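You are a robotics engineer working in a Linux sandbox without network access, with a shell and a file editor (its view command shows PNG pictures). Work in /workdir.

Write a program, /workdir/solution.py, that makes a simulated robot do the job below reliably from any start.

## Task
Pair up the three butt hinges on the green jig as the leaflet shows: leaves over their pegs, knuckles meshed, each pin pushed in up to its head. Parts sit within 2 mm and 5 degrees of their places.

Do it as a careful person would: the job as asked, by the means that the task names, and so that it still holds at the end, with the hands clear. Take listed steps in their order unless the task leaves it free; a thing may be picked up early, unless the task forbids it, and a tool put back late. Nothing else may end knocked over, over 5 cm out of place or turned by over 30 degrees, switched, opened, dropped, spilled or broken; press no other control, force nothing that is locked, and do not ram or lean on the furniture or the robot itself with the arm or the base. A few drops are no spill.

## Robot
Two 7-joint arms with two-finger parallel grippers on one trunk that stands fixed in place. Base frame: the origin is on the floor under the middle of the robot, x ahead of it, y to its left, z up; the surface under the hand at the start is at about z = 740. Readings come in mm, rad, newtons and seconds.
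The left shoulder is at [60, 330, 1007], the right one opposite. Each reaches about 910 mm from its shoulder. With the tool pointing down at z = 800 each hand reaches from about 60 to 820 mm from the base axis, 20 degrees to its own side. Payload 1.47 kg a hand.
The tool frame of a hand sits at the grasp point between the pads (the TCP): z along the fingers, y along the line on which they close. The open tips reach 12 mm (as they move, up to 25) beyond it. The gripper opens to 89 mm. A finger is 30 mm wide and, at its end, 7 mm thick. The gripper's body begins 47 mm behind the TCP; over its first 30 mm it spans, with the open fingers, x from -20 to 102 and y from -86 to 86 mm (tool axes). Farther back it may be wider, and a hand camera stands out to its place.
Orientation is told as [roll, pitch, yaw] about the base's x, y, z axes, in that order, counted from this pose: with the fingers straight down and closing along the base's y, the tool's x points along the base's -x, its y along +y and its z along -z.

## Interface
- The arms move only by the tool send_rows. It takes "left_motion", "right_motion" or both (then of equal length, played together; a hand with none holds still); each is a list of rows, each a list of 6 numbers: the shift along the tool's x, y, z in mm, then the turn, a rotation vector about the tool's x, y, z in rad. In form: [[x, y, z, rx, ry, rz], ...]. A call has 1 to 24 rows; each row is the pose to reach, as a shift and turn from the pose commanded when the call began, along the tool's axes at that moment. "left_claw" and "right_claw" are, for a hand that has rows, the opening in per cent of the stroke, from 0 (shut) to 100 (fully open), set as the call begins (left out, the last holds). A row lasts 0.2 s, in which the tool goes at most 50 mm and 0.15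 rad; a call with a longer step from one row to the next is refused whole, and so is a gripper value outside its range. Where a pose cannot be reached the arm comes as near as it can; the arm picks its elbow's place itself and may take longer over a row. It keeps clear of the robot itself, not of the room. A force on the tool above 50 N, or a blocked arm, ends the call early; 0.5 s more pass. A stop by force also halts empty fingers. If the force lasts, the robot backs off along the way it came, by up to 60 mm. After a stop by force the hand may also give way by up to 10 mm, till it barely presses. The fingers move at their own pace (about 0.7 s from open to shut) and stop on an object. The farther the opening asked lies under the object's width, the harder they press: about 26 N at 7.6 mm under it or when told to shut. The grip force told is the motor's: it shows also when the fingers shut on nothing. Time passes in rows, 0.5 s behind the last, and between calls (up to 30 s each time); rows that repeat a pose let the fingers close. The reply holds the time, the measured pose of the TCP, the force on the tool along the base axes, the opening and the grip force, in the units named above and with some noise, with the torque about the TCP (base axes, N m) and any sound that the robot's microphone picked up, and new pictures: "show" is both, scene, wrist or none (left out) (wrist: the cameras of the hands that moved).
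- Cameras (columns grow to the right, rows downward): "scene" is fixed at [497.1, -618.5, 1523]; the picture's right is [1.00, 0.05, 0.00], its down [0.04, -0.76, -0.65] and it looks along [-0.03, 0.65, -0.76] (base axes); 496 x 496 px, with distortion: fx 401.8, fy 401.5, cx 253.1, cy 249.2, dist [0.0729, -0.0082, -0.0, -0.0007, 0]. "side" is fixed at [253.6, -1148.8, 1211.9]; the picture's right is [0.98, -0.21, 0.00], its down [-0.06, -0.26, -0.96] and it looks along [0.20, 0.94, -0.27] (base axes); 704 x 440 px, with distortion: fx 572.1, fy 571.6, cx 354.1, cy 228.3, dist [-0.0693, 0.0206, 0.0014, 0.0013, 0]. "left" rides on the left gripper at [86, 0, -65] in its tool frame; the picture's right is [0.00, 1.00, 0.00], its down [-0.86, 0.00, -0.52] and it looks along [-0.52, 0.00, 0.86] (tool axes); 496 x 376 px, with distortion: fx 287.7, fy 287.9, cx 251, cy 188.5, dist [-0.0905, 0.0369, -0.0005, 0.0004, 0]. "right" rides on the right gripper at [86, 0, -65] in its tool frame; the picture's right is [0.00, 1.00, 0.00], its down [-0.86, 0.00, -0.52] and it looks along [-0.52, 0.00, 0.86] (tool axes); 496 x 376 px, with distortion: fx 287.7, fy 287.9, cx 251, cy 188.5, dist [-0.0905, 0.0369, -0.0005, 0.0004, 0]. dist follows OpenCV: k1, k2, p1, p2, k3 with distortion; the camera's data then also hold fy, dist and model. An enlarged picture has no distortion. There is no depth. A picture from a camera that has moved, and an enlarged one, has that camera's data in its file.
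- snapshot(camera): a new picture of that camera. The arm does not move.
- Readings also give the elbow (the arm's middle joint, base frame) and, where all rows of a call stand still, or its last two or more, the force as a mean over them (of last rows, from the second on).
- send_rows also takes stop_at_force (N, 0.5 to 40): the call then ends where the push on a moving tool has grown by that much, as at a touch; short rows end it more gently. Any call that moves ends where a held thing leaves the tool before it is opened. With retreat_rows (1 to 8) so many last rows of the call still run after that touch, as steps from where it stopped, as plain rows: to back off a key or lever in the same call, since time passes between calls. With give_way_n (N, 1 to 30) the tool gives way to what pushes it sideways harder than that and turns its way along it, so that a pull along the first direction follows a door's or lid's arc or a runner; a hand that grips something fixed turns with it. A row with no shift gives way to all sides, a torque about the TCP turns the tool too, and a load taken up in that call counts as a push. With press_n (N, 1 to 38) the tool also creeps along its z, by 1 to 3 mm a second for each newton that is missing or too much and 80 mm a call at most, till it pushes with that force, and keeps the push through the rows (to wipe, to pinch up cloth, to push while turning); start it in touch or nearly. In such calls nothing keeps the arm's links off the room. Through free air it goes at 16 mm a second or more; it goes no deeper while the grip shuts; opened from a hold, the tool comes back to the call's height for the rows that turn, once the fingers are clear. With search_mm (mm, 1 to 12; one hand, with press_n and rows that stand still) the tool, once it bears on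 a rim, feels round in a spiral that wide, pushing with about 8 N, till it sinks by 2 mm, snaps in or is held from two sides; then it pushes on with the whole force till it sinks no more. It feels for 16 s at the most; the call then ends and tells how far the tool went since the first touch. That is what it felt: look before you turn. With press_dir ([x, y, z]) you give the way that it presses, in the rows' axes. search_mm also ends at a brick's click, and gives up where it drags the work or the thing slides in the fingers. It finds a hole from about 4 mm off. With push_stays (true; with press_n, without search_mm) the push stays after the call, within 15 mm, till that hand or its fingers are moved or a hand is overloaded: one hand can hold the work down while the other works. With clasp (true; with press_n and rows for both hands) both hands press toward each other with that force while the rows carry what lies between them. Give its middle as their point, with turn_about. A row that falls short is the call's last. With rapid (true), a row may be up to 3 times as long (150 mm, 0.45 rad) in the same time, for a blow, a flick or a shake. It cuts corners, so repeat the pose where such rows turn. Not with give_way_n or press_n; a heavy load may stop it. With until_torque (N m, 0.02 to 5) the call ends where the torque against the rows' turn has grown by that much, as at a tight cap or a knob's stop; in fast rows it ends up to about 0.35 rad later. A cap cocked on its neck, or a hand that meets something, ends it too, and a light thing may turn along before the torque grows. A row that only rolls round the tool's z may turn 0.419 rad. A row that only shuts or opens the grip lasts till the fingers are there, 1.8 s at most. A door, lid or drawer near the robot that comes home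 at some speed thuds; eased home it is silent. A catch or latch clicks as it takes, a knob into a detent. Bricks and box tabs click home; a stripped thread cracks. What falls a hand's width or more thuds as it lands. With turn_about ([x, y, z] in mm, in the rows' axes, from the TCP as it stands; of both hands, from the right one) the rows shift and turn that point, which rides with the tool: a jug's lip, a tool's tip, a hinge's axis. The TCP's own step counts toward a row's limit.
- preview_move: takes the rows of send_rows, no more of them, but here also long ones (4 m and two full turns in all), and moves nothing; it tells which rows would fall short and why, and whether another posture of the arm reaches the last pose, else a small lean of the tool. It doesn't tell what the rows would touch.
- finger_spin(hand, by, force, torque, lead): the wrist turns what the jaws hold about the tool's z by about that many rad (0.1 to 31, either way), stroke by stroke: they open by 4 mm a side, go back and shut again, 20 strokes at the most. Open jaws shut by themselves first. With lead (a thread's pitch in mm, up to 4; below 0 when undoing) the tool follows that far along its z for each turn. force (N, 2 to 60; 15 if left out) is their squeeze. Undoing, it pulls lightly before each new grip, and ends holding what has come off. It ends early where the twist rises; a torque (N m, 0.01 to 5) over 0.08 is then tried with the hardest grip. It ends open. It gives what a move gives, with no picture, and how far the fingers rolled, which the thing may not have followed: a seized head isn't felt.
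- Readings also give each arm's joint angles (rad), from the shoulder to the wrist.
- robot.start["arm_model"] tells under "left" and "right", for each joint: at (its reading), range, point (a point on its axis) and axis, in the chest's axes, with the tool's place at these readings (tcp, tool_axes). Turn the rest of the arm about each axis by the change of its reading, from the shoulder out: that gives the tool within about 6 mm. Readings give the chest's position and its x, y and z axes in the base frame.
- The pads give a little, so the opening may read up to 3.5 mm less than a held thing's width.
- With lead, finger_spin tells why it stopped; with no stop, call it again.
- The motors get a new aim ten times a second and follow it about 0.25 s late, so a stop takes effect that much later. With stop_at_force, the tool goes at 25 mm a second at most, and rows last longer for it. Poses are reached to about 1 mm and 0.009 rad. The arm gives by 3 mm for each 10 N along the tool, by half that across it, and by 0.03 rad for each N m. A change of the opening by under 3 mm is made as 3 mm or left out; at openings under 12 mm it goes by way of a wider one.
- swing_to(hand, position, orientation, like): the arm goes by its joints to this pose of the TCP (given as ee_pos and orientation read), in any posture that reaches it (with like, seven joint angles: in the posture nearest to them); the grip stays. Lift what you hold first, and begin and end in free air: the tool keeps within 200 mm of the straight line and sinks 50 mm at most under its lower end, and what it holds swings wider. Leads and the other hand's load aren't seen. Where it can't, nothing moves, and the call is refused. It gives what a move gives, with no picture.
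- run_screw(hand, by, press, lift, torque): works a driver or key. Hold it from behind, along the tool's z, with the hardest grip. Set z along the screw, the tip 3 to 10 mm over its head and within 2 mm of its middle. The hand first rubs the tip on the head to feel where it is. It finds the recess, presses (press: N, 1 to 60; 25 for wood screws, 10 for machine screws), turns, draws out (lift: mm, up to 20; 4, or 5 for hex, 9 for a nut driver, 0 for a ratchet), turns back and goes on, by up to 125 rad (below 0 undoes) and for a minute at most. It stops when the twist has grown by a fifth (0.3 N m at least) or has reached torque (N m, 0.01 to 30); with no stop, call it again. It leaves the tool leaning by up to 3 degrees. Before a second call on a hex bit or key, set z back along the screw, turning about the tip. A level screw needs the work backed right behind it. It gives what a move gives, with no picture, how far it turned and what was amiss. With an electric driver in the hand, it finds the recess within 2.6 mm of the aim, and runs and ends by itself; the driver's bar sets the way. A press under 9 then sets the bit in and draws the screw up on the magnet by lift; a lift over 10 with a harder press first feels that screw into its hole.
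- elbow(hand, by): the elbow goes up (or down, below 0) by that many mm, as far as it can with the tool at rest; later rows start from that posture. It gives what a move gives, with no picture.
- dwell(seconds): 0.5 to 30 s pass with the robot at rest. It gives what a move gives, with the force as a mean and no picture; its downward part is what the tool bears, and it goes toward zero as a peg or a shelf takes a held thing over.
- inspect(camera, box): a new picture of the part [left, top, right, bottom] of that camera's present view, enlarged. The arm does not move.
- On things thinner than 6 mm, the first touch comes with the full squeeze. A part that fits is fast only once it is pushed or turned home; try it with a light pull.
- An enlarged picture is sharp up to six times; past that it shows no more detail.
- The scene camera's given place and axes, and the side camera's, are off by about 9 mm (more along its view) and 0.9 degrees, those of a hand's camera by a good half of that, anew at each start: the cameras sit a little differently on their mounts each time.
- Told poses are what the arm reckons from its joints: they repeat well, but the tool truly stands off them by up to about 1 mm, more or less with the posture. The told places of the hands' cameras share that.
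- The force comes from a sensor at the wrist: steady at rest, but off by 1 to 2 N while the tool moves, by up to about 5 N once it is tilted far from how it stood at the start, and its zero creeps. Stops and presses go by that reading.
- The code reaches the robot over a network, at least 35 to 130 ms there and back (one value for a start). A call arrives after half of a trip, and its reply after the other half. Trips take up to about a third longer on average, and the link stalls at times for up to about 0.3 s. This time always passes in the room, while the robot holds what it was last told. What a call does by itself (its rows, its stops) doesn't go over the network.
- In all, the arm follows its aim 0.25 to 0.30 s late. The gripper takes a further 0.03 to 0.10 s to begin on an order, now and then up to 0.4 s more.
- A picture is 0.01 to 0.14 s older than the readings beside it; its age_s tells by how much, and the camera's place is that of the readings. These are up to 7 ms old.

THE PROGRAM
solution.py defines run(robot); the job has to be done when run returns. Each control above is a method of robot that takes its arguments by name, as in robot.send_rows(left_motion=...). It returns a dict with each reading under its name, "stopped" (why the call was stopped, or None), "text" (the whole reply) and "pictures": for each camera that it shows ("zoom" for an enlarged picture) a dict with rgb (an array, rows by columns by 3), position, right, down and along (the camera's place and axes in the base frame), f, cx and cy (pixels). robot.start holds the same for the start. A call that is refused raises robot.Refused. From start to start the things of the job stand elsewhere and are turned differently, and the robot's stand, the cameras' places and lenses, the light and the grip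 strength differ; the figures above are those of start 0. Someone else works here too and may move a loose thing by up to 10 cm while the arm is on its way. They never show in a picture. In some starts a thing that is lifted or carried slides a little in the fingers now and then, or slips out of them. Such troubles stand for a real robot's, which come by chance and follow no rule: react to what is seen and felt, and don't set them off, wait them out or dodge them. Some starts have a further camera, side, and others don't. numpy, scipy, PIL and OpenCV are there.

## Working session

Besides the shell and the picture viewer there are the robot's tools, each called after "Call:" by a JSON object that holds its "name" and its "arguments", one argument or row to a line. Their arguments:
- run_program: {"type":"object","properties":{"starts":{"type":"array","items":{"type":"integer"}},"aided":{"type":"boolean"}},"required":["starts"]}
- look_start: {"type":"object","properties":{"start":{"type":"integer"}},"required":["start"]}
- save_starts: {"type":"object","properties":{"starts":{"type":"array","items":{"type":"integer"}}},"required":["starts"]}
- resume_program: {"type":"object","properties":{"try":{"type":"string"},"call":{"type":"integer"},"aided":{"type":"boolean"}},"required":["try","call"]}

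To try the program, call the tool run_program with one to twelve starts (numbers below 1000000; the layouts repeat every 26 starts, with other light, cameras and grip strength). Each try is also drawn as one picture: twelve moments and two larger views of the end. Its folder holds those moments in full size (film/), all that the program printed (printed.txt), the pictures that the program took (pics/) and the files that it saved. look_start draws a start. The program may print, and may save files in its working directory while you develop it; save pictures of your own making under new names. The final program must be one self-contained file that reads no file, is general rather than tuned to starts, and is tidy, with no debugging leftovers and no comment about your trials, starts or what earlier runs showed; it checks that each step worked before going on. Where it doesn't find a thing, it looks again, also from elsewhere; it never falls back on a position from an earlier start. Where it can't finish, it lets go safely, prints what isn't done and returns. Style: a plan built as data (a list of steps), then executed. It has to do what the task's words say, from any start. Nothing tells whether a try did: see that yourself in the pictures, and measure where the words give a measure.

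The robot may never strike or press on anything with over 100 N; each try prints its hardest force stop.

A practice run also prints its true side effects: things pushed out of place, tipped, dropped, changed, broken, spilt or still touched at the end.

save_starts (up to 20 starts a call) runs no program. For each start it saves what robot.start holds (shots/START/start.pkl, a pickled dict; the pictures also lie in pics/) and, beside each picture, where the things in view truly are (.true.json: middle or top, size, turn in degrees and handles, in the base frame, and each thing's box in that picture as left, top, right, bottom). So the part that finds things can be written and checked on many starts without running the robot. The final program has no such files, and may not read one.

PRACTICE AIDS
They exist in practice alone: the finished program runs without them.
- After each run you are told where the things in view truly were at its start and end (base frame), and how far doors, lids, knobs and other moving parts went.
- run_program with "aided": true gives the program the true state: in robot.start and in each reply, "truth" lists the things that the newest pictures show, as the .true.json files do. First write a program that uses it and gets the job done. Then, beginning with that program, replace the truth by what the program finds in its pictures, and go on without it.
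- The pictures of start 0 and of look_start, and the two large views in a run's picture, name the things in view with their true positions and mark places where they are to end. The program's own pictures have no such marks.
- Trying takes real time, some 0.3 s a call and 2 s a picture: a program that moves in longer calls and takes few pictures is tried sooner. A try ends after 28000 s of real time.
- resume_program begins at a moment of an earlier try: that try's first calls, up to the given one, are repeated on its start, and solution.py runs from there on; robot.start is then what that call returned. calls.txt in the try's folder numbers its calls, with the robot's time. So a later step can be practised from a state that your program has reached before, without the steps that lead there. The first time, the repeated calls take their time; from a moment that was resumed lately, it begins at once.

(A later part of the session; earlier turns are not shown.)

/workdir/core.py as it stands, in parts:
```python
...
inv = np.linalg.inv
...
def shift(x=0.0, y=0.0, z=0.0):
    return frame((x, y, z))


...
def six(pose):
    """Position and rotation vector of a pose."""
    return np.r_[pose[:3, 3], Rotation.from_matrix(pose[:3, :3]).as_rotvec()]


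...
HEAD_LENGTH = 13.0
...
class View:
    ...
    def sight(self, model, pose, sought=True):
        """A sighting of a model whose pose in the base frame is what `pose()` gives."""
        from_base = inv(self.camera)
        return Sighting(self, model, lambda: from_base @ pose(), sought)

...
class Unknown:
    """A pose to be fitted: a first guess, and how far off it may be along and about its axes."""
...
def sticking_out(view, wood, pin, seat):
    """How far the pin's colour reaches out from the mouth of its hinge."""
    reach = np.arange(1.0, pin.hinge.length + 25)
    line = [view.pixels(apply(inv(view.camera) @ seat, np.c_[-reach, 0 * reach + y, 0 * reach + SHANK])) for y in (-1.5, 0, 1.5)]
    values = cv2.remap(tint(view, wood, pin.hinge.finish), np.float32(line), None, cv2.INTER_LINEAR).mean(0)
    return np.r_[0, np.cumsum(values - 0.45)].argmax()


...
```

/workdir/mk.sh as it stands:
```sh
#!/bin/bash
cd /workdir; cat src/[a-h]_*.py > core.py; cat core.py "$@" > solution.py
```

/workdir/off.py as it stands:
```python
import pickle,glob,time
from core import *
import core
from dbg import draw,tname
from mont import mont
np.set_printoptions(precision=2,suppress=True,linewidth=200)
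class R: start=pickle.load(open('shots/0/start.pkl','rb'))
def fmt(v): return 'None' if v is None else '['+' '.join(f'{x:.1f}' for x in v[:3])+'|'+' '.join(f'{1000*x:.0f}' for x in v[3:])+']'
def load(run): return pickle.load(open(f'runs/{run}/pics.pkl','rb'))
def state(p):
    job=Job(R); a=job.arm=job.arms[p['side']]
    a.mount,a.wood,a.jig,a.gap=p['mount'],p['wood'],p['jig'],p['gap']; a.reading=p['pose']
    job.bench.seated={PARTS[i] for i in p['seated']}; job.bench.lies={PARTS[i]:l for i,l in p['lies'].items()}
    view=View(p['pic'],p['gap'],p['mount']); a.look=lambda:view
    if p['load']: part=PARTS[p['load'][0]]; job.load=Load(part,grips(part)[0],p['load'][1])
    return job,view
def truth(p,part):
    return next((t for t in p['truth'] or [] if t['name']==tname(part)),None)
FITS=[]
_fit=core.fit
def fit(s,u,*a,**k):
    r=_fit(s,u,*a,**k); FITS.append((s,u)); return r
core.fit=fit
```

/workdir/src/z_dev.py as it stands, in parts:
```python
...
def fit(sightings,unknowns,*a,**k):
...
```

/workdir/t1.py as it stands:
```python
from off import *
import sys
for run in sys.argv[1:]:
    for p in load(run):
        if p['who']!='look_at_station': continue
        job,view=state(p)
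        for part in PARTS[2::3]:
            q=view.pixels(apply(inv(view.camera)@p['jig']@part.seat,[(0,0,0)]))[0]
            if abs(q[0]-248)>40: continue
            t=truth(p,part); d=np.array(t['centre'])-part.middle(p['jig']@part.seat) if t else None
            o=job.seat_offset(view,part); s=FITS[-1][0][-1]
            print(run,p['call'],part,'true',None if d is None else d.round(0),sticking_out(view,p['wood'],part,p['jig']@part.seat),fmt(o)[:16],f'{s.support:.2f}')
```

```bash
cd /workdir && cat src/g_job.py
```

```text
# ---------------------------------------------------------------- the job

CARRY_Z = 798.0         # a carried part's underside passes over everything at this height
CLEAR_Z = 835.0         # and the empty tool at this one
NUDGES = ((0, 0), (0.8, 0), (-0.8, 0), (0, 0.8), (0, -0.8))


@dataclass
class Load:
    part: Part
    grip: Grip
    pose: np.ndarray    # of the part, in the tool's frame


class Job:
    """The actions of the job. One arm works at a time while the other keeps out of its way."""

    def __init__(self, robot):
        self.arms = {1: Arm(robot, "left", 1), -1: Arm(robot, "right", -1)}
        self.bench = Bench()
        self.arm = None
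        self.load = None
        self.surveys = 0

    # -- getting about

    def use(self, side):
        if self.arm is not self.arms[side]:
            self.park(self.arms[-side])
            self.arm = self.arms[side]

    def use_for(self, part, spot):
        """Take the arm of the part's own side, unless the spot lies too far over."""
        side = 1 if part.side > 0 else -1
        self.use(side if side * spot[1] > -200 else -side)

    def rise(self, arm):
        if arm.pose[2, 3] < CLEAR_Z - 2:
            arm.move(drawn_up(arm.pose, CLEAR_Z - arm.pose[2, 3]), step=12, settle=0)

    def park(self, arm):
        self.rise(arm)
        if arm.pose[2, 3] < 900:
            arm.move(lifted(arm.pose, 900 - arm.pose[2, 3]), settle=0, gap=STROKE)
        arm.swing(shift(400, np.clip(arm.jig[1, 3] + arm.side * 340, -430, 430), 1060) @ leaning(0.3))

    def travel(self, pose, gap=STROKE):
        """Bring the empty hand to a pose above the things."""
        self.rise(self.arm)
        if self.arm.pose[2, 3] > 1030:
            self.arm.swing(lifted(pose, max(0, 900 - pose[2, 3])))
        return self.arm.move(pose, gap=gap)

    def look_at(self, spot, distance):
        self.travel(self.arm.looking_at(np.array([spot[0], min(spot[1], self.bench.wall - 130), 765]), distance))
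        return self.arm.look()

    # -- getting to know the bench

    def find_jig(self):
        x, y = ((520, 230), (600, 170), (450, 300))[self.surveys % 3]
        self.surveys += 1
        found = []
        for arm in self.arms.values():
            arm.swing(shift(x, arm.side * y, 1090) @ leaning(0.54))
            view = arm.look()
            arm.wood = wood_colour(view)
            found.append(match_jig(view, arm.wood))
        score, jig = max(found, key=lambda match: match[0])
        if score < 0.25:
            raise Setback("the jig is not to be seen")
        for arm in self.arms.values():
            arm.jig = jig

    def calibrate(self, side):
        """Find how the camera sits on the hand, from three pictures of the jig and the fingers."""
        self.use(side)
        arm, views = self.arm, []
        for yaw, lean, distance, aside, gap in ((0, 0.85, 290, 0, STROKE), (0.3, 0.6, 230, 60, STROKE),
                                                (-0.6, 0.7, 240, 40, 45)):
            self.travel(arm.looking_at(apply(arm.jig, (50, side * aside, 30)), distance, lean, side * yaw), gap)
            views.append(arm.look())
            if len(views) == 1:
                arm.jig = match_jig(views[0], arm.wood)[1]
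        mount, jig = Unknown(arm.mount, 5, 0.012), Unknown(arm.jig, (15, 15, 0.5), (0.001, 0.001, 0.05))
        slips = [Unknown(np.eye(4), 0.6, 0.002) for _ in views]
        jigs = [Sighting(view, JIG, lambda view=view, slip=slip: inv(view.told @ slip.pose @ mount.pose) @ jig.pose)
                for view, slip in zip(views, slips)]
        hands = [Sighting(view, view.hand, lambda: inv(CAMERA @ mount.pose), sought=False) for view in views]
        fit(jigs + hands, [mount, jig], (20, 16, 12, 10, 8, 6, 4, 3))
        for hand in hands[1:]:
            hand.sought = True
        fit(jigs + hands, [mount, jig] + slips, (4, 3, 2, 2))
        arm.mount, arm.jig = mount.pose, jig.pose
        if min(seen.support for seen in jigs) < 0.55:
            raise Setback("the jig is not clearly seen")

    def take_stock(self, side):
        """Note roughly where the parts of one side lie, and on the left where the wall stands."""
        self.use(side)
        self.travel(shift(520, np.clip(self.arm.jig[1, 3] + side * 260, -330, 330), 1070) @ leaning(0.54))
        view = self.arm.look()
        if side > 0:
            self.bench.wall = wall_beside(view, self.arm.wood, self.arm.jig)
        for part in PARTS:
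            if (part.side > 0) == (side > 0):
                score, self.bench.lies[part] = match_part([view], self.arm.wood, part, part.racked)[0]
                if score > 0.2:
                    self.bench.racks[part] = self.bench.lies[part]

    # -- finding a loose part

    def screens(self, view):
        """What may hide a part in a picture."""
        return [view.sight_hand()] + [view.sight(model, lambda pose=pose: pose, sought=False)
                                      for model, pose in self.bench.fixtures(self.arm.jig)]

    def recognise(self, part, views):
        """(quality, pose) of what looks most like the part in two pictures."""
        screens, best = [screen for view in views for screen in self.screens(view)], (0.0, None)
        lies = [(part.racked, True), (part.flat, True)] + [(lifted(part.flat, z), False) for z in (6, 16, 28, 42)]
        for rest, level in lies:
            for score, guess in match_part(views, self.arm.wood, part, rest, count=2, cells=300):
                if score < 0.25:
                    continue
                lie = Unknown(guess, (4, 4, 1 if level else 6), (0.005, 0.005, 0.06) if level else 0.15)
                seen = [view.sight(part.model, lambda: lie.pose) for view in views]
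                fit(seen + screens, [lie], (5, 4, 3, 2, 2) if level else (8, 6, 5, 4, 3, 2, 2))
                quality = np.mean([one.support * min(1, 0.25 + one.shown) for one in seen]) + 0.04 * level
                if quality > best[0] and self.bench.apart(part.model, lie.pose, self.bench.fixtures(self.arm.jig)) > -2:
                    best = quality, upright(lie.pose) if part.is_pin else lie.pose
            if best[0] > 0.8:
                break
        return best

    def examine(self, part, guess):
        """Look at a place from either side of the part's length; its pose if it is there, else None."""
        for _ in range(2):
            spot, across = part.middle(guess), turn(z=heading(guess))[:3, 1]
            self.use_for(part, spot)
            spot[1] = min(spot[1], self.bench.wall - 165)
            quality, pose = self.recognise(part, [self.look_at(spot + aside * across, 230) for aside in (35, -35)])
            if quality < 0.4 or (norm((part.middle(pose) - part.middle(guess))[:2]) < 50 and abs(across @ pose[:3, 0]) < 0.6):
                break
            guess = pose
        return pose if quality > 0.6 else None

    def guesses(self, part):
        """Where the part was last, then what looks like it round there, then anywhere on the bench."""
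        yield self.bench.lies[part]
        last = part.middle(self.bench.lies[part])[:2]
        lookouts = product((450, 660), self.arm.jig[1, 3] + np.array([-400, -130, 130, 400]))
        for spot in [last] + sorted(lookouts, key=lambda spot: norm(spot - last)):
            self.use_for(part, spot)
            found = match_part([self.look_at(spot, 330)], self.arm.wood, part, lifted(part.flat, 14), count=3)
            yield from (pose for score, pose in found if score > 0.25)

    def find(self, part):
        tried = []
        for guess in self.guesses(part):
            if all(norm((part.middle(guess) - spot)[:2]) > 20 for spot in tried[1:]):
                tried.append(part.middle(guess))
                if (pose := self.examine(part, guess)) is not None:
                    self.bench.lies[part] = pose
                    return
        raise Setback("it is not to be seen")

    # -- handling a part

    def load_pose(self):
        return self.arm.pose @ self.load.pose

    def carry(self, *poses, **options):
        """Move the held part through poses of its own. Tells whether it got there."""
        load = self.load
        arrived = self.arm.move(*[pose @ inv(load.pose) for pose in poses], **options)
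        self.bench.lies[load.part] = self.load_pose()
        if self.arm.gap < load.grip.width - 5 or "left the tool" in (self.arm.stopped or ""):
            self.load = None
            raise Setback("it slipped out of the fingers")
        return arrived

    def overhead(self, pose):
        """The held part's pose at the height of carrying."""
        return lifted(pose, CARRY_Z - apply(pose, self.load.part.model.corners)[:, 2].min())

    def grasp(self, part, grip):
        """Take hold of a part whose pose is known, after a closer look at it."""
        arm, lie = self.arm, self.bench.lies[part]
        pose = lie @ grip.pose
        if not (self.travel(drawn_up(pose, max(45, CLEAR_Z - pose[2, 3])), grip.width + grip.spare)
                and arm.move(drawn_up(pose, 22), step=15)):
            raise Setback("the hand does not get there")
        view, closer = arm.look(), Unknown(lie, (2, 2, 1.2), (0.01, 0.01, 0.03))
        seen = view.sight(part.model, lambda: closer.pose)
        fit([seen] + self.screens(view), [closer], (6, 4, 3, 2, 2))
        if seen.support < 0.45:
            raise Setback("it is not where it was")
        lie = self.bench.lies[part] = closer.pose
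        if not arm.move(lie @ grip.pose, step=3, force=5) and norm((arm.pose - lie @ grip.pose)[:3, 3]) > 2:
            raise Setback("the fingers met something")
        held = inv(arm.pose) @ lie
        arm.set_gap(0)
        if abs(arm.gap - grip.width) > 3:
            arm.set_gap(grip.width + grip.spare)
            raise Setback("the fingers missed it")
        self.load = Load(part, grip, held)

    def release(self):
        self.arm.set_gap(self.arm.gap + self.load.grip.spare + 1)
        self.load = None
        self.arm.move(drawn_up(self.arm.pose, 18), step=6, settle=0)

    def pick_up(self, part):
        """Lift a part that was just found; the grip is a fitting one unless there is no such."""
        sides = (self.arm.side, -self.arm.side)
        for fitting, side in product((True, False), sides):
            if grip := self.bench.choose_grip(self.arms[side], part, fitting):
                self.use(side)
                self.grasp(part, grip)
                self.carry(lifted(self.load_pose(), 10), step=4, settle=0)
                self.carry(self.overhead(self.load_pose()), step=15, settle=0)
                return fitting
        raise Setback("there is no room to grip it")

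    def put_down(self):
        """Lay the held part on a clear place of the bench."""
        part = self.load.part
        pose = self.bench.clear_place(self.arm, part, self.load_pose()[:3, 3])
        self.carry(self.overhead(self.load_pose()), self.overhead(pose), lifted(pose, 20), step=25, settle=0)
        self.carry(lifted(pose, -1), step=2, force=4)
        self.release()

    def fetch(self, part):
        """Have the part in a fitting grip, by way of the bench if need be; false if it turns out to be in place."""
        for _ in range(3):
            if self.load:
                self.put_down()
            self.find(part)
            if part not in self.bench.handled and abs(self.bench.lies[part][2, 3] - part.racked[2, 3]) < 3:
                self.bench.racks[part] = self.bench.lies[part]
            self.bench.handled.add(part)
            if in_place(part, six(inv(self.arm.jig @ part.seat) @ self.bench.lies[part])):
                return False
            if self.pick_up(part):
                return True
        raise Setback("there is no grip that would put it in place")

    # -- working at the jig

    def sight_jig(self, arm, view, without=None):
        """The jig's pose as an unknown, and the sightings of it and of the parts in place that tell it."""
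        jig = Unknown(arm.jig, (1.5, 1.5, 1.0), (0.002, 0.002, 0.005))
        return jig, [view.sight_hand(), view.sight(JIG, lambda: jig.pose)] + [
            view.sight(part.model, lambda part=part: jig.pose @ part.seat)
            for part in PARTS if part in self.bench.seated and part != without]

    def measure_load(self, helper):
        """See how the part sits in the fingers, where it may have slid, and where the jig is from here."""
        arm, load, view = self.arm, self.load, self.arm.look()
        jig, around = self.sight_jig(arm, view)
        jigs, cameras = [jig], [(view, lambda: view.from_tool)]
        if helper:
            beside = helper.look_closer()
            same_jig, more = self.sight_jig(helper, beside)
            jigs.append(same_jig)
            cameras.append((beside, lambda: inv(beside.camera) @ same_jig.pose @ inv(jig.pose) @ arm.pose))
            around += more + [Sighting(beside, model, cameras[1][1], sought=False) for model in (view.hand, PALM)]

        def sight_load(hold, sought=True):
            return [Sighting(one, load.part.model, lambda tool=tool: tool() @ hold.pose, sought) for one, tool in cameras]

        fit(around + sight_load(load, sought=False), jigs)
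        hands, best = [one for one in around if not one.sought], (0.42, None)
        for slide, swivel in product((0, -5, 5), (0, 0.12, -0.12) if helper else (0,)):
            hold = Unknown(load.pose @ shift(x=slide) @ turn(y=swivel), (3, 1, 2), (0.03, 0.06, 0.02))
            seen = sight_load(hold)
            fit(seen + hands, [hold])
            if (support := np.mean([one.support for one in seen])) > best[0] + 0.03:
                best = support, hold
        if (hold := best[1]) is None:
            raise Setback("it is not clearly seen in the fingers")
        fit(around + sight_load(hold), jigs + [hold], (3, 2))
        arm.jig = jig.pose
        load.pose = inv(arm.pose) @ upright(arm.pose @ hold.pose) if load.part.is_pin else hold.pose

    def line_up(self, offset, helper=None):
        """Bring the held part to an offset from its seat, by sight."""
        place = self.load.part.seat @ offset
        for attempt in range(5):
            self.measure_load(helper)
            error = six(inv(self.arm.jig @ place) @ self.load_pose())
            if norm(error[:3]) < 2 and norm(error[3:]) < 0.025:
                return
            self.carry(self.arm.jig @ place, step=10, settle=3)
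        raise Setback("it does not line up")

    def off_seat(self):
        return six(inv(self.arm.jig @ self.load.part.seat) @ self.load_pose())

    def lower_leaf(self, part):
        self.carry(self.overhead(self.arm.jig @ part.seat), step=25)
        for x, y in NUDGES:
            self.line_up(shift(z=15))
            seat = self.arm.jig @ part.seat @ shift(x, y)
            self.carry(lifted(seat, 13), lifted(seat, self.bench.release_height(part)), step=1.2, force=6)
            if self.off_seat()[2] < 5.5:
                return
            self.carry(lifted(self.load_pose(), 15 - self.off_seat()[2]), step=3)
        raise Setback("it does not go over its pegs")

    def enter_pin(self, part):
        """Bring the pin's tip into the first knuckle, while the other hand's camera watches from the side."""
        helper, start = self.arms[-self.arm.side], shift(x=-part.hinge.length - 12)
        self.carry(self.overhead(self.arm.jig @ part.seat @ start), step=25)
        helper.swing(helper.looking_at(apply(helper.jig @ part.seat, (-30, 0, 5)), 300, -0.25, helper.side * math.pi / 2))
        try:
            for y, z in NUDGES:
                self.line_up(start, helper)
                mouth = self.arm.jig @ part.seat @ shift(-part.hinge.length, 1.5 * y, 1.5 * z)
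                if self.carry(mouth @ shift(x=-2), mouth @ shift(x=9), step=1.5, force=6, settle=0):
                    return self.push_home(part)
                self.carry(self.load_pose() @ shift(x=-12 - part.hinge.length - self.off_seat()[0]), step=4)
            raise Setback("it does not enter the knuckle")
        finally:
            self.park(helper)

    def push_home(self, part):
        """Push the held pin along the bore until its head bears on the knuckle."""
        for y, z in NUDGES:
            seat = self.arm.jig @ part.seat @ shift(0, y, z)
            if self.off_seat()[0] < -12:
                self.carry(seat @ shift(x=-8), step=4, force=10, settle=0)
            if self.off_seat()[0] > -12:
                self.carry(seat @ shift(x=2), step=1, force=8)
            if self.off_seat()[0] > -2:
                return
            self.carry(self.load_pose() @ shift(x=-4), step=2, settle=0)

    def seat_offset(self, view, part):
        """How far a part is off its seat in a picture, or None if it is not seen there."""
        jig, around = self.sight_jig(self.arm, view, without=part)
        fit(around + [view.sight(part.model, lambda: jig.pose @ part.seat, sought=False)], [jig])
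        self.arm.jig = jig.pose
        if not part.is_pin:
            lie = Unknown(part.seat, 2, 0.03)
        elif (reach := sticking_out(view, self.arm.wood, part, jig.pose @ part.seat)) > 8:
            lie = Unknown(part.seat @ shift(x=HEAD_LENGTH - reach), (2, 0.4, 0.4), 0.004)
        else:
            return None
        seen = view.sight(part.model, lambda: jig.pose @ lie.pose)
        for one in around:
            one.sought = False
        fit(around + [seen], [lie], (4, 3, 2, 2) if part.is_pin else (8, 6, 4, 3, 2, 2))
        return six(inv(part.seat) @ lie.pose) if seen.support > (0.25 if part.is_pin else 0.5) else None

    def look_at_station(self, hinge, ahead=0):
        return self.look_at(apply(self.arm.jig, (hinge.length / 2 - 10 + ahead, hinge.station, 0)), 190)

    def check(self, *parts):
        """Look at parts of one hinge; those that are not in place count as loose."""
        view = self.look_at_station(parts[0].hinge)
        for part in parts:
            offset = self.seat_offset(view, part)
            if offset is None or not in_place(part, offset):
                self.bench.seated.discard(part)
                raise Setback(f"the {part} is not in its place")
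            self.bench.seated.add(part)
            self.bench.lies[part] = self.arm.jig @ part.seat

    def lay_leaf(self, part):
        if self.fetch(part):
            self.lower_leaf(part)
            self.release()
        self.check(*[leaf for leaf in part.hinge.leaves if leaf in self.bench.seated and leaf != part], part)

    def grasp_in_bore(self, part):
        """If the pin was left sticking out of the knuckles, take it by the head there."""
        seat = self.arm.jig @ part.seat
        x, y, z = six(inv(seat) @ self.bench.lies[part])[:3]
        if self.load or not (x > -part.hinge.length and math.hypot(y, z) < 5):
            return False
        view = self.look_at_station(part.hinge, ahead=x / 2)
        offset = self.seat_offset(view, part)
        if offset is None:
            return False
        self.bench.lies[part] = self.arm.jig @ part.seat @ shift(min(offset[0], -1.5))
        if not (grip := self.bench.choose_grip(self.arm, part, fitting=True)):
            raise Setback("there is no room to grip it")
        self.grasp(part, grip)
        return True

    def insert_pin(self, part):
        if self.grasp_in_bore(part):
            self.push_home(part)
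        elif self.fetch(part):
            self.enter_pin(part)
        if self.load:
            self.release()
        self.check(*part.hinge.leaves, part)

    def inspect(self, hinge):
        self.check(*hinge.leaves, Part(hinge, 0))

    def let_go(self):
        """Put down whatever is held and take both hands away."""
        if self.load:
            try:
                self.put_down()
            except Setback:
                if self.load:
                    self.carry(lifted(self.load_pose(), -70), step=4, force=4)
                    self.release()
        if self.arm:
            self.park(self.arm)


def in_place(part, offset):
    """Whether an offset from the seat is within what the job allows, with something to spare."""
    if part.is_pin:
        return offset[0] > -1.2 and norm(offset[:3]) < 2.5 and norm(offset[4:]) < 0.06
    return norm(offset[:2]) < 1.5 and abs(offset[2]) < 2 and norm(offset[3:]) < 0.05
```

```bash
cd /workdir && cat src/h_plan.py src/z_dev.py
```

```text
# ---------------------------------------------------------------- the plan

@dataclass(frozen=True)
class Step:
    title: str
    action: callable
    subjects: tuple = ()
    part: Part = None       # the step counts as done only while this part stays in place
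    tries: int = 3


def hinge_steps(hinge):
    pin = Part(hinge, 0)
    return ([Step(f"lay the {leaf} over its pegs", Job.lay_leaf, (leaf,), leaf, 8) for leaf in hinge.leaves]
            + [Step(f"push the {pin} in up to its head", Job.insert_pin, (pin,), pin, 8)])


PLAN = ([Step("find the jig", Job.find_jig),
         Step("calibrate the right camera", Job.calibrate, (-1,)),
         Step("look over the parts on the right", Job.take_stock, (-1,)),
         Step("calibrate the left camera", Job.calibrate, (1,)),
         Step("look over the parts on the left", Job.take_stock, (1,))]
        + [step for hinge in HINGES for step in hinge_steps(hinge)]
        + [Step(f"inspect the {hinge.finish} hinge", Job.inspect, (hinge,)) for hinge in HINGES[:-1]])


def run(robot):
    job, done, tries = Job(robot), set(), Counter()

    def open_steps():
        return [step for step in PLAN if not (step.part in job.bench.seated if step.part else step in done)]

    while (steps := open_steps()) and tries[steps[0]] < steps[0].tries:
        step = steps[0]
        tries[step] += 1
        try:
            step.action(job, *step.subjects)
            done.add(step)
        except (Setback, robot.Refused) as setback:
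            print(f"Could not {step.title}: {setback}.")
    job.let_go()
    print("Not done: " + "; ".join(step.title for step in steps) if steps else "All three hinges are paired up.")


# ======== development logging
import pickle, traceback, sys, os, time
np.set_printoptions(precision=2,suppress=True,linewidth=200)
LOG=open('dev.txt','w'); N=[0]; CALL=[0]; TRUTH={}; PICS=[]; LAST={}; JOB=[None]; PEND=[]
def log(*a): print(*a,file=LOG,flush=True)
def fmt(v): return '['+' '.join(f'{x:.1f}' for x in v[:3])+'|'+' '.join(f'{1000*x:.0f}' for x in v[3:])+']'
def pfmt(p): return '('+' '.join(f'{x:.0f}' for x in p[:3,3])+f' h{math.degrees(heading(p)):.0f} p{math.degrees(math.asin(p[2,0])):.0f} r{math.degrees(math.atan2(p[2,1],p[2,2])):.0f})'
def caller(skip=('carry','travel','look_at')):
    f=sys._getframe(2)
    while f and (not isinstance(f.f_locals.get('self'),Job) or f.f_code.co_name in skip or f.f_code.co_name.startswith('<')): f=f.f_back
    return f.f_code.co_name if f else '?'
def draw(sightings,scale=2):
    ims={}
    for s in sightings:
        if not s.sought: continue
        im=ims.setdefault(id(s.view),cv2.resize(s.view.image[...,::-1].astype('uint8'),None,fx=scale,fy=scale,interpolation=cv2.INTER_CUBIC))
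        keep=s.support,s.shown; r=s.measure(sightings,2); s.support,s.shown=keep
        if not r: continue
        for q,o in zip(s.view.pixels(apply(s.place(),s.model.points[r[0]])),r[2]):
            x,y=np.round((q+.5)*scale-.5).astype(int); im[y:y+2,x:x+2]=(0,255,0) if abs(o)<.9 else (0,0,255)
    return list(ims.values())
_fit=fit
def fit(sightings,unknowns,*a,**k):
    r=_fit(sightings,unknowns,*a,**k); N[0]+=1; c=caller()
    sup=' '.join(f'{s.support:.2f}/{s.shown:.1f}' for s in sightings if s.sought and s.shown>.02)
    if c=='measure_load' and not a:
        if unknowns[0].spread[0]==3: PEND.append(np.mean([s.support for s in sightings if s.sought]))
        return r
    if c=='seat_offset' and unknowns[0].spread[0]==1.5: return r
    log(f'   f{N[0]}',c,' '.join(fmt(u.offset) for u in unknowns[:3]),pfmt(unknowns[0].pose) if c=='recognise' else '','sup',sup)
    cv2.imwrite(f'f{N[0]:03d}.jpg',np.hstack([i[:740] for i in draw(sightings)[-2:]]) if c=='measure_load' else draw(sightings)[-1])
    return r
_move=Arm.move
def move(self,*p,**k):
    r=_move(self,*p,**k); e=six(inv(p[-1])@self.pose); e[:3]=(self.pose-p[-1])[:3,3]
    if k.get('force') or not r: log(f'   c{CALL[0]}',caller(),self.name[0],self.pose[:3,3].round(1),'err',fmt(e),'F',LAST['r'][self.name+'_force'],'gap',self.gap,(self.stopped or '')[:90], '' if r else 'SHORT')
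    if not r and not self.stopped: log('   TEXT',LAST['r']['text'][:300].replace('\n',' | '),LAST['r'][self.name+'_joint angles'])
    return r
Arm.move=move
def wrap(cls,name,before=None,after=None):
    f=getattr(cls,name)
    def g(self,*a,**k):
        if before: before(self,*a,**k)
        r=f(self,*a,**k)
        if after: after(r,self,*a,**k)
        return r
    setattr(cls,name,g)
def tname(p): return str(p).replace('pin','button-head pin')
def terr(part,pose):
    t=TRUTH.get(tname(part))
    return '' if t is None or pose is None else f"truth-est {(np.array(t['centre'])-part.middle(pose)).round(1)} yaw {(t['yaw']+(-90 if part.side>0 else 90)-math.degrees(heading(pose))+180)%360-180:.0f} tilt {t['tilt']}"
wrap(Arm,'set_gap',after=lambda r,s,g: log(f'   c{CALL[0]} gap',s.gap,'F',LAST['r'][s.name+'_force'],s.stopped or ''))
wrap(Job,'recognise',after=lambda r,s,part,views: log(f'  RECOG c{CALL[0]} {part} q {r[0]:.2f}',r[1] is not None and pfmt(r[1]),terr(part,r[1])))
wrap(Job,'put_down',before=lambda s: log('  PUTDOWN',s.load.part))
def _ml0(s,h): PEND.clear(); LAST['hold']=s.load.pose
def _ml(r,s,h):
    d=six(inv(LAST['hold'])@s.load.pose)
    log(f'  HELD c{CALL[0]}',fmt(d),'sups',' '.join(f'{100*x:.0f}' for x in PEND),terr(s.load.part,s.load_pose()),'SLID' if norm(d[:3])>3 or norm(d[4:])>.04 else '')
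wrap(Job,'measure_load',_ml0,_ml)
wrap(Job,'seat_offset',None,lambda r,s,v,part,*a: log(f'  SEAT c{CALL[0]} {part}',r is not None and fmt(r),terr(part,s.arm.jig@part.seat)))
def _cg(r,s,arm,part,fitting):
    log('  GRIP',arm.name,fitting,r and (f'#{[id(g) for g in grips(part)].index(id(r))} lean {math.asin(r.pose[0,2]):.2f} roll {r.pose[2,1]:.2f} spare {r.spare} room {s.room_for_arm(arm,s.lies[part]@r.pose):.0f}'))
wrap(Bench,'choose_grip',after=_cg)
def _step(step):
    def act(job,*a):
        JOB[0]=job; log('==',step.title,'call',CALL[0],'t',LAST.get('r',{}).get('time_s'))
        try: step.action(job,*a)
        except Exception as e:
            log('SETBACK',f'c{CALL[0]}',step.title,':',type(e).__name__,e); raise
        if step.action is Job.take_stock:
            log('  wall',job.bench.wall,'jig',pfmt(job.arm.jig),'d',job.bench.wall-job.arm.jig[1,3])
            for p,l in job.bench.lies.items():
                if (p.side>0)==(a[0]>0): log('  STOCK',p,p in job.bench.racks,terr(p,l))
    return Step(step.title,act,step.subjects,step.part,step.tries)
PLAN=[_step(s) for s in PLAN]
class Spy:
    def __init__(s,r): s._r=r; s.start=r.start; s.Refused=r.Refused
    def __getattr__(s,n):
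        f=getattr(s._r,n)
        def g(**k):
            try: r=f(**k)
            except s.Refused as e:
                log('   REFUSED',n,str(e)[:200]); raise
            CALL[0]+=1
            if 'time_s' in r and 'left_force' in r: LAST['r']=r
            job=JOB[0]; held=tname(job.load.part) if job and job.load else None
            for t in r.get('truth') or []:
                key=t['name']+('L' if t['name']=='parts board' and t['centre'][1]>0 else ''); o=TRUTH.get(key); TRUTH[key]=t
                if o and key!=held and any(w in key for w in ('leaf','pin','board')) and (norm(np.subtract(o['centre'],t['centre']))>3.5 or abs((o['yaw']-t['yaw']+180)%360-180)>3):
                    log('   TRUTH c%d'%CALL[0],key,o['centre'],o['yaw'],'->',t['centre'],t['yaw'],'tilt',t['tilt'])
            if held in TRUTH and 'left_force' in r and r.get('truth') and any(t['name']==held for t in r['truth']):
                a=job.arm; P=frame(r[a.name+'_ee_pos']); P[:3,:3]=Rotation.from_euler('xyz',r[a.name+'_orientation']).as_matrix()@TOOL_AT_ZERO
                t=TRUTH[held]; c=apply(inv(P),t['centre']); o=LAST.get('inhand')
                if o and o[0] is job.load and norm(c-o[1])>2.6: log('   SLIDE c%d'%CALL[0],caller(()),held,(P[:3,:3]@(c-o[1])).round(1),'tilt',o[2],'->',t['tilt'],'at',t['centre'],'gap',r[a.name+'_finger_gap'])
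                LAST['inhand']=job.load,c,t['tilt']
            if r.get('stopped') and 'force' not in r['stopped'] and 'push' not in r['stopped']: log('   STOP c%d'%CALL[0],n,r['stopped'][:150])
            snd=[l for l in r.get('text','').split('\n') if 'sound' in l.lower() or 'heard' in l.lower()]
            if snd: log('   SOUND',snd)
            if n in('snapshot','inspect'):
                a=job and job.arms[1 if k['camera']=='left' else -1]
                PICS.append(dict(call=CALL[0],who=caller(),pic=r['pictures'].get('zoom') or r['pictures'][k['camera']],truth=r.get('truth'),side=a.side,gap=a.gap,mount=a.mount,wood=a.wood,jig=a.jig,pose=a.pose,
                    seated=[PARTS.index(p) for p in job.bench.seated],lies={PARTS.index(p):l for p,l in job.bench.lies.items()},load=job.load and (PARTS.index(job.load.part),job.load.pose)))
            return r
        return g
_run=run
def run(robot):
    t0=time.process_time()
    try: _run(Spy(robot))
    except Exception: log(traceback.format_exc()); print('EXC',traceback.format_exc()[-300:])
    log('END calls',CALL[0],'t',LAST['r']['time_s'],'cpu',round(time.process_time()-t0))
    job=JOB[0]
    if TRUTH: log('FINAL',' '.join(f"{norm(np.array(TRUTH[tname(p)]['centre'])-p.middle(job.arm.jig@p.seat)):.1f}" for p in PARTS if tname(p) in TRUTH))
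    pickle.dump(PICS,open('pics.pkl','wb'))
```

```bash
cd /workdir && ls runs | tail -8; grep -n "black pin\|SETBACK" runs/018_start5/dev.txt | cut -c1-200 | head -40; python3 t1.py 018_start5
```

```text
015_start8
016_start8
017_start0
017_start1
017_start4
017_start5
017_start8
018_start5
12:  STOCK black pin True truth-est [2.8 0.7 0. ] yaw 0 tilt 11
146:SETBACK c187 lay the black three-knuckle leaf over its pegs : Setback it slipped out of the fingers
202:== push the black pin in up to its head call 255 t 386.8
205:  RECOG c259 black pin q 0.95 (712 -277 765 h0 p-0 r0) truth-est [-0.4  1.2  0.1] yaw -0 tilt 11
223:  SEAT c282 black pin [-1.2 -0.1 0.0|-0 0 0] truth-est [-0.   0.7 -1. ] yaw 0 tilt 12
224:SETBACK c282 push the black pin in up to its head : Setback the black pin is not in its place
225:== push the black pin in up to its head call 282 t 430.3
227:  SEAT c284 black pin [-1.2 -0.2 0.0|-0 0 0] truth-est [-0.2  0.6 -0.9] yaw 0 tilt 12
239:  SEAT c295 black pin [-1.3 -0.1 -0.0|-0 -0 0] truth-est [-0.3  0.7 -1.2] yaw 0 tilt 12
240:SETBACK c295 push the black pin in up to its head : Setback the black pin is not in its place
241:== push the black pin in up to its head call 295 t 446.3
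243:  SEAT c297 black pin [0.0 -0.1 0.0|0 0 0] truth-est [-0.1  0.7 -1.1] yaw 0 tilt 12
255:  SEAT c308 black pin [-1.2 -0.0 0.0|-0 0 -0] truth-est [-1.   0.4 -1.1] yaw 0 tilt 13
256:SETBACK c308 push the black pin in up to its head : Setback the black pin is not in its place
257:== push the black pin in up to its head call 308 t 462.3
259:  SEAT c310 black pin [-1.2 -0.0 0.0|-0 0 0] truth-est [-1.1  0.6 -1.1] yaw 0 tilt 13
271:  SEAT c321 black pin [-1.3 0.1 -0.0|0 -0 -0] truth-est [-1.1  0.5 -0.7] yaw 0 tilt 11
272:SETBACK c321 push the black pin in up to its head : Setback the black pin is not in its place
273:== push the black pin in up to its head call 321 t 478.7
275:  SEAT c323 black pin [-1.3 0.1 0.0|0 0 -0] truth-est [-1.2  0.5 -0.8] yaw 0 tilt 11
287:  SEAT c334 black pin [-0.0 0.1 0.0|0 0 0] truth-est [-1.   0.4 -0.8] yaw 0 tilt 12
018_start5 46 steel pin true [  -5. -312.  -15.] 0 None 0.00
018_start5 70 steel pin true [  -3. -314.  -17.] 0 None 0.00
018_start5 97 steel pin true [-1.  0. -2.] 13 [0.4 0.2 0.0|-0  0.72
018_start5 121 brass pin true [  -4. -265.  -15.] 0 None 0.00
018_start5 145 brass pin true [  -3. -266.  -16.] 0 None 0.00
018_start5 172 brass pin true [-1.  1. -2.] 12 [0.2 -0.1 -0.0|0 0.93
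018_start5 225 black pin true [  -4. -216.  -15.] 1 None 0.00
018_start5 255 black pin true [  -3. -218.  -16.] 4 None 0.00
018_start5 282 black pin true [ 0.  1. -1.] 14 [-1.2 -0.2 0.0|- 0.63
018_start5 284 black pin true [-0.  1. -1.] 13 [-1.2 -0.2 0.0|- 0.70
018_start5 295 black pin true [-0.  1. -1.] 14 [-1.3 -0.1 -0.0| 0.59
018_start5 297 black pin true [-0.  1. -1.] 14 [0.0 -0.1 0.0|0  0.90
018_start5 308 black pin true [-1.  1. -1.] 14 [-1.2 -0.0 0.0|- 0.65
018_start5 310 black pin true [-1.  0. -1.] 14 [-1.2 -0.0 0.0|- 0.65
018_start5 321 black pin true [-1.  1. -1.] 14 [-1.3 0.1 -0.0|0 0.61
018_start5 323 black pin true [-1.  0. -1.] 14 [-1.3 0.1 0.0|0  0.63
018_start5 334 black pin true [-1.  0. -1.] 14 [-0.0 0.1 0.0|0  0.87
018_start5 336 steel pin true [-2.  0. -1.] 13 [0.4 0.1 0.0|-0  0.52
018_start5 338 brass pin true [-1. -0. -2.] 12 [0.2 -0.0 -0.0|0 0.90
```

```bash
cd /workdir && python3 - <<'E'
import re
s=open('src/g_job.py').read()
old=s[s.index("        if not part.is_pin:\n            lie = Unknown(part.seat, 2, 0.03)"):s.index("    def look_at_station")]
new='''        for one in around:
            one.sought = False
        if not part.is_pin:
            lies, radii, best = [Unknown(part.seat, 2, 0.03)], (8, 6, 4, 3, 2, 2), (0.5, None)
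        elif (reach := sticking_out(view, self.arm.wood, part, jig.pose @ part.seat)) > 8:
            lies = [Unknown(part.seat @ shift(x=HEAD_LENGTH - reach + x), (2, 0.4, 0.4), 0.004) for x in (-1, 0, 1, 2)]
            radii, best = (3, 2, 2), (0.25, None)
        else:
            return None
        for lie in lies:
            seen = view.sight(part.model, lambda: jig.pose @ lie.pose)
            fit(around + [seen], [lie], radii)
            if seen.support > best[0]:
                best = seen.support, six(inv(part.seat) @ lie.pose)
        return best[1]

'''
open('src/g_job.py','w').write(s.replace(old,new))
E
./mk.sh src/z_dev.py
sed -i 's/s=FITS\[-1\]\[0\]\[-1\]/ss=" ".join(f"{f[1][0].pose[0,3]:.1f}:{f[0][-1].support:.2f}" for f in FITS[-4:]) if o is not None else ""/; s/f.{s.support:.2f}.)/ss)/' t1.py; python3 t1.py 018_start5 017_start0 017_start1 017_start4 017_start8 014_start3 | grep -v None
```

```text
018_start5 97 steel pin true [-1.  0. -2.] 13 [0.4 0.1 0.0|-0  0.4:0.72 0.4:0.76 0.9:0.36 2.9:0.35
018_start5 172 brass pin true [-1.  1. -2.] 12 [0.2 -0.0 -0.0|- 0.2:0.97 0.3:0.85 2.2:0.65 3.2:0.59
018_start5 282 black pin true [ 0.  1. -1.] 14 [0.1 -0.2 0.0|-0 -1.2:0.62 -1.2:0.63 0.1:0.92 0.2:0.78
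018_start5 284 black pin true [-0.  1. -1.] 13 [0.0 -0.2 0.0|0  -1.2:0.66 -1.2:0.70 0.0:0.89 1.2:0.54
018_start5 295 black pin true [-0.  1. -1.] 14 [-0.1 -0.1 0.0|0 -1.4:0.61 -1.3:0.60 -0.1:0.90 1.2:0.54
018_start5 297 black pin true [-0.  1. -1.] 14 [0.0 -0.1 0.0|0  -1.2:0.63 0.0:0.91 0.5:0.42 1.4:0.57
018_start5 308 black pin true [-1.  1. -1.] 14 [-0.0 -0.0 0.0|0 -1.3:0.64 -1.2:0.68 -0.0:0.94 1.1:0.54
018_start5 310 black pin true [-1.  0. -1.] 14 [0.1 -0.0 0.0|-0 -1.2:0.63 -1.2:0.65 0.1:0.92 1.3:0.54
018_start5 321 black pin true [-1.  1. -1.] 14 [-0.1 0.1 0.0|-0 -1.5:0.65 -1.2:0.60 -0.1:0.92 1.1:0.54
018_start5 323 black pin true [-1.  0. -1.] 14 [-0.1 0.1 0.0|-0 -1.4:0.64 -1.3:0.64 -0.1:0.92 1.2:0.56
018_start5 334 black pin true [-1.  0. -1.] 14 [-0.0 0.1 0.0|-0 -1.3:0.63 -0.0:0.87 1.1:0.56 1.2:0.61
018_start5 336 steel pin true [-2.  0. -1.] 13 [0.6 0.0 0.0|0 0 0.2:0.46 0.6:0.52 1.3:0.26 3.3:0.30
018_start5 338 brass pin true [-1. -0. -2.] 12 [0.1 0.0 -0.0|0  0.1:0.94 0.5:0.80 2.0:0.76 2.8:0.51
014_start3 99 steel pin true [-0.  0. -1.] 12 [0.5 -0.1 -0.0|- -1.1:0.40 0.5:0.65 0.5:0.65 1.0:0.35
014_start3 174 brass pin true [-0.  1. -0.] 13 [0.1 -0.1 -0.0|0 -1.1:0.64 0.1:0.93 0.9:0.74 2.0:0.82
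014_start3 245 black pin true [-0.  1. -0.] 13 [-0.1 -0.0 -0.0| -1.2:0.64 -0.1:0.92 1.2:0.59 1.5:0.68
014_start3 247 steel pin true [-1.  1. -0.] 13 [0.4 -0.1 -0.0|0 -1.2:0.39 0.4:0.69 0.4:0.69 1.0:0.29
014_start3 249 brass pin true [-1.  1. -1.] 12 [-0.0 -0.0 -0.0| -0.7:0.69 -0.0:0.97 0.8:0.71 2.2:0.81
014_start3 251 brass pin true [-1.  1. -0.] 13 [-0.0 -0.0 -0.0| -1.0:0.64 -0.0:0.98 0.8:0.71 2.1:0.82
014_start3 262 brass pin true [-0.  1.  0.] 12 [0.3 0.0 0.0|0 0 0.3:1.00 0.6:0.93 1.3:0.72 2.4:0.82
014_start3 264 brass pin true [-0.  1. -0.] 12 [0.3 -0.0 -0.0|- 0.3:0.93 0.5:0.80 1.3:0.73 2.5:0.80
```

```bash
cd /workdir && grep -n "measure_load\|HELD" runs/018_start5/dev.txt | cut -c1-220 | head -40
```

```text
29:   f12 measure_load [0.9 -0.9 -0.6|1 -0 0] [-0.1 -1.3 0.2|-25 -0 0]  sup 0.89/0.5 0.81/0.8
30:  HELD c38 [-0.1 -1.3 0.2|-25 -0 0] sups 81 37 48 truth-est [-1.3  1.8 -0.6] yaw -1 tilt 1 
31:   f17 measure_load [-0.0 0.0 -0.1|0 0 -1] [-0.0 -0.0 0.2|-2 -3 -0]  sup 0.88/0.4 0.79/0.8
32:  HELD c40 [-0.0 -0.0 0.2|-2 -3 -0] sups 80 48 49 truth-est [-1.2  1.  -0.1] yaw -1 tilt 1 
45:   f27 measure_load [-0.9 1.3 1.3|-1 1 -0] [0.5 -0.7 0.1|-11 7 -1]  sup 0.95/0.3 0.86/0.5 0.79/0.9
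46:  HELD c62 [0.5 -0.7 0.1|-11 7 -1] sups 82 62 57 truth-est [-0.4 -1.2 -1.7] yaw 0 tilt 0 
47:   f32 measure_load [0.1 -0.3 0.2|-0 0 0] [-0.0 -0.0 0.1|-0 5 2]  sup 0.94/0.2 0.90/0.4 0.85/0.9
48:  HELD c64 [-0.0 -0.0 0.1|-0 5 2] sups 84 60 64 truth-est [-0.5 -0.  -1.2] yaw 1 tilt 0 
65:   f50 measure_load [-0.2 -0.5 -0.2|0 -2 1] [-1.6 -0.2 -3.0|-3 4 -5] [0.6 0.1 0.8|-0 28 -3]  sup 0.84/0.3 0.68/0.4 0.72/0.4 0.51/0.8 0.80/0.9 0.83/0.8 0.66/0.9 0.59/0.8
66:  HELD c85 [0.6 0.1 0.8|-3 28 -3] sups 63 47 29 62 41 26 60 49 33 truth-est [-1.7 -0.1 -3.2] yaw -1 tilt 12 
67:   f61 measure_load [0.2 0.1 0.5|0 -2 -3] [-1.7 0.4 -2.6|-3 5 -6] [-0.2 0.1 -0.5|0 -2 -0]  sup 0.73/0.3 0.77/0.3 0.90/0.2 0.54/0.8 0.87/0.9 0.83/0.8 0.62/0.9 0.62/0.7
68:  HELD c88 [-0.2 0.1 -0.5|2 -2 -0] sups 61 45 31 59 44 25 56 46 33 truth-est [-1.7  0.3 -2.8] yaw -0 tilt 12 
87:   f75 measure_load [-1.2 -0.2 0.6|2 3 0] [0.4 -0.6 0.6|-9 -4 2]  sup 0.78/0.6 0.95/0.6 0.73/0.7 0.85/0.9
88:  HELD c113 [0.4 -0.6 0.6|-9 -4 2] sups 83 42 51 truth-est [-1.5  1.5  0.2] yaw -1 tilt 1 
89:   f80 measure_load [-0.1 -0.3 -0.1|1 1 -1] [-0.0 0.0 0.0|1 2 -1]  sup 0.79/0.5 0.98/0.5 0.71/0.7 0.82/0.9
90:  HELD c115 [-0.0 0.0 0.0|1 2 -1] sups 81 49 50 truth-est [-1.3  1.3  0.1] yaw -1 tilt 1 
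102:   f89 measure_load [0.3 -0.6 -0.5|2 2 1] [-0.3 0.1 -0.1|-8 -2 -5]  sup 0.86/0.5 0.87/0.7 0.75/0.9 0.54/0.2 0.89/0.4 0.85/1.0
103:  HELD c137 [-0.3 0.1 -0.1|-8 -2 -5] sups 85 55 51 truth-est [-0.1 -0.1 -1. ] yaw 0 tilt 0 
104:   f94 measure_load [0.1 0.1 -0.2|1 1 -0] [0.0 0.0 0.0|-4 -2 1]  sup 0.87/0.4 0.87/0.6 0.81/0.9 0.60/0.2 0.89/0.4 0.83/1.0
105:  HELD c139 [0.0 0.0 0.0|-4 -2 1] sups 82 53 51 truth-est [-0.  -0.3 -0.9] yaw 0 tilt 0 
121:   f112 measure_load [-0.4 -0.3 -0.2|1 -3 -1] [-0.9 -0.2 -3.8|-2 3 -7] [0.0 -0.6 1.4|0 14 15]  sup 0.78/0.5 0.84/0.4 0.59/0.5 0.53/0.3 0.70/0.5 0.68/0.5 0.55/0.5 0.44/0.1 0.38/0.5 0.23/0.2 0.63/0.9 0.71/0.8 0.71/0.9 
122:  HELD c160 [0.0 -0.6 1.4|7 15 15] sups 87 55 46 84 50 44 78 50 43 truth-est [-0.5  0.9 -2.7] yaw -0 tilt 10 
123:   f123 measure_load [0.1 0.2 0.3|1 -3 1] [-0.9 -0.2 -3.8|-2 3 -6] [-0.2 -0.0 -0.2|-0 -4 2]  sup 0.74/0.4 0.86/0.2 0.80/0.3 0.24/0.3 0.75/0.4 0.81/0.3 0.53/0.5 0.28/0.1 0.38/0.5 0.14/0.1 0.61/0.9 0.67/0.8 0.79/0.9 0.
124:  HELD c163 [-0.2 -0.0 -0.2|2 -4 2] sups 88 54 42 86 51 39 78 55 36 truth-est [-0.7  0.1 -2.7] yaw 0 tilt 10 
169:   f145 measure_load [-1.1 -0.5 -0.4|1 1 -2] [-0.1 -0.5 -0.5|5 3 3]  sup 0.77/0.4 0.96/0.8 0.75/0.8 0.00/0.0 0.83/1.0
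170:  HELD c217 [-0.1 -0.5 -0.5|5 3 3] sups 82 41 41 truth-est [-1.   1.8  0.7] yaw -1 tilt 1 
171:   f150 measure_load [0.0 -0.2 0.4|1 1 0] [0.0 -0.0 0.1|-1 -0 0]  sup 0.78/0.4 0.95/0.6 0.75/0.8 0.81/1.0
172:  HELD c219 [0.0 -0.0 0.1|-1 -0 0] sups 81 41 41 truth-est [-0.7  1.4  0.5] yaw -1 tilt 0 
185:   f160 measure_load [0.3 0.4 -0.7|1 0 -0] [-0.0 0.2 -0.5|-1 4 -8]  sup 0.91/0.3 0.92/0.7 0.73/0.9 0.62/0.2 0.86/0.4 0.83/1.0
186:  HELD c241 [-0.0 0.2 -0.5|-1 4 -8] sups 82 43 51 truth-est [ 0.  -0.  -0.3] yaw -0 tilt 0 
187:   f165 measure_load [-0.2 -0.1 0.1|0 1 0] [0.1 -0.0 0.1|-2 -1 -0]  sup 0.89/0.3 0.93/0.6 0.82/0.9 0.53/0.3 0.88/0.5 0.81/1.0
188:  HELD c243 [0.1 -0.0 0.1|-2 -1 -0] sups 81 46 44 truth-est [-0.2  0.4 -0.6] yaw 0 tilt 0 
190:   f170 measure_load [0.0 0.2 -0.3|-1 1 0] [-0.1 -0.0 -0.2|-5 1 1]  sup 0.89/0.3 0.94/0.7 0.75/0.9 0.62/0.2 0.76/0.5 0.83/1.0
191:  HELD c246 [-0.1 -0.0 -0.2|-5 1 1] sups 83 42 47 truth-est [0.1 0.1 0.2] yaw 0 tilt 1 
193:   f175 measure_load [0.1 0.1 0.1|-1 0 -0] [0.0 -0.0 0.1|0 -2 -0]  sup 0.87/0.3 0.94/0.7 0.75/0.9 0.55/0.2 0.76/0.4 0.82/1.0
194:  HELD c249 [0.0 -0.0 0.1|0 -2 -0] sups 82 47 49 truth-est [ 0.1 -0.3 -0.4] yaw 1 tilt 0 
210:   f193 measure_load [-0.2 -0.2 0.1|-2 -1 -2] [0.0 1.2 -2.2|-1 3 -12] [0.3 0.0 -1.6|0 -51 -6]  sup 0.74/0.3 0.85/0.5 0.63/0.7 0.72/0.3 0.70/0.7 0.77/0.8 0.67/0.2 0.94/0.2 0.88/0.5 0.98/0.2 0.78/0.9 0.70/0.8 0.94/0.9 
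211:  HELD c270 [0.3 0.0 -1.6|1 -51 -6] sups 70 51 57 52 43 52 60 45 54 truth-est [ 0.  -0.1  0.3] yaw 1 tilt 12 SLID
212:   f204 measure_load [-0.2 0.1 0.0|-0 -1 0] [-0.0 1.3 -2.0|-1 4 -12] [0.2 -0.0 1.6|0 25 0]  sup 0.79/0.2 0.88/0.2 0.74/0.4 0.72/0.3 0.73/0.5 0.85/0.4 0.68/0.2 0.94/0.2 0.87/0.5 1.00/0.2 0.82/0.9 0.72/0.8 0.92/0.9 0.6
213:  HELD c273 [0.2 -0.0 1.6|2 25 0] sups 81 52 56 69 61 54 64 47 49 truth-est [-0.6  0.3 -0.7] yaw -1 tilt 12 
```

```bash
cd /workdir && python3 - <<'E'
import cv2,numpy as np
ims=[cv2.imread(f'runs/018_start5/f{n:03d}.jpg') for n in (61,193)]
print([i.shape for i in ims])
w=min(i.shape[1] for i in ims)
cv2.imwrite('v/a.png',np.vstack([i[:,:w] for i in ims]))
E
```

```text
[(740, 1984, 3), (740, 1984, 3)]
```

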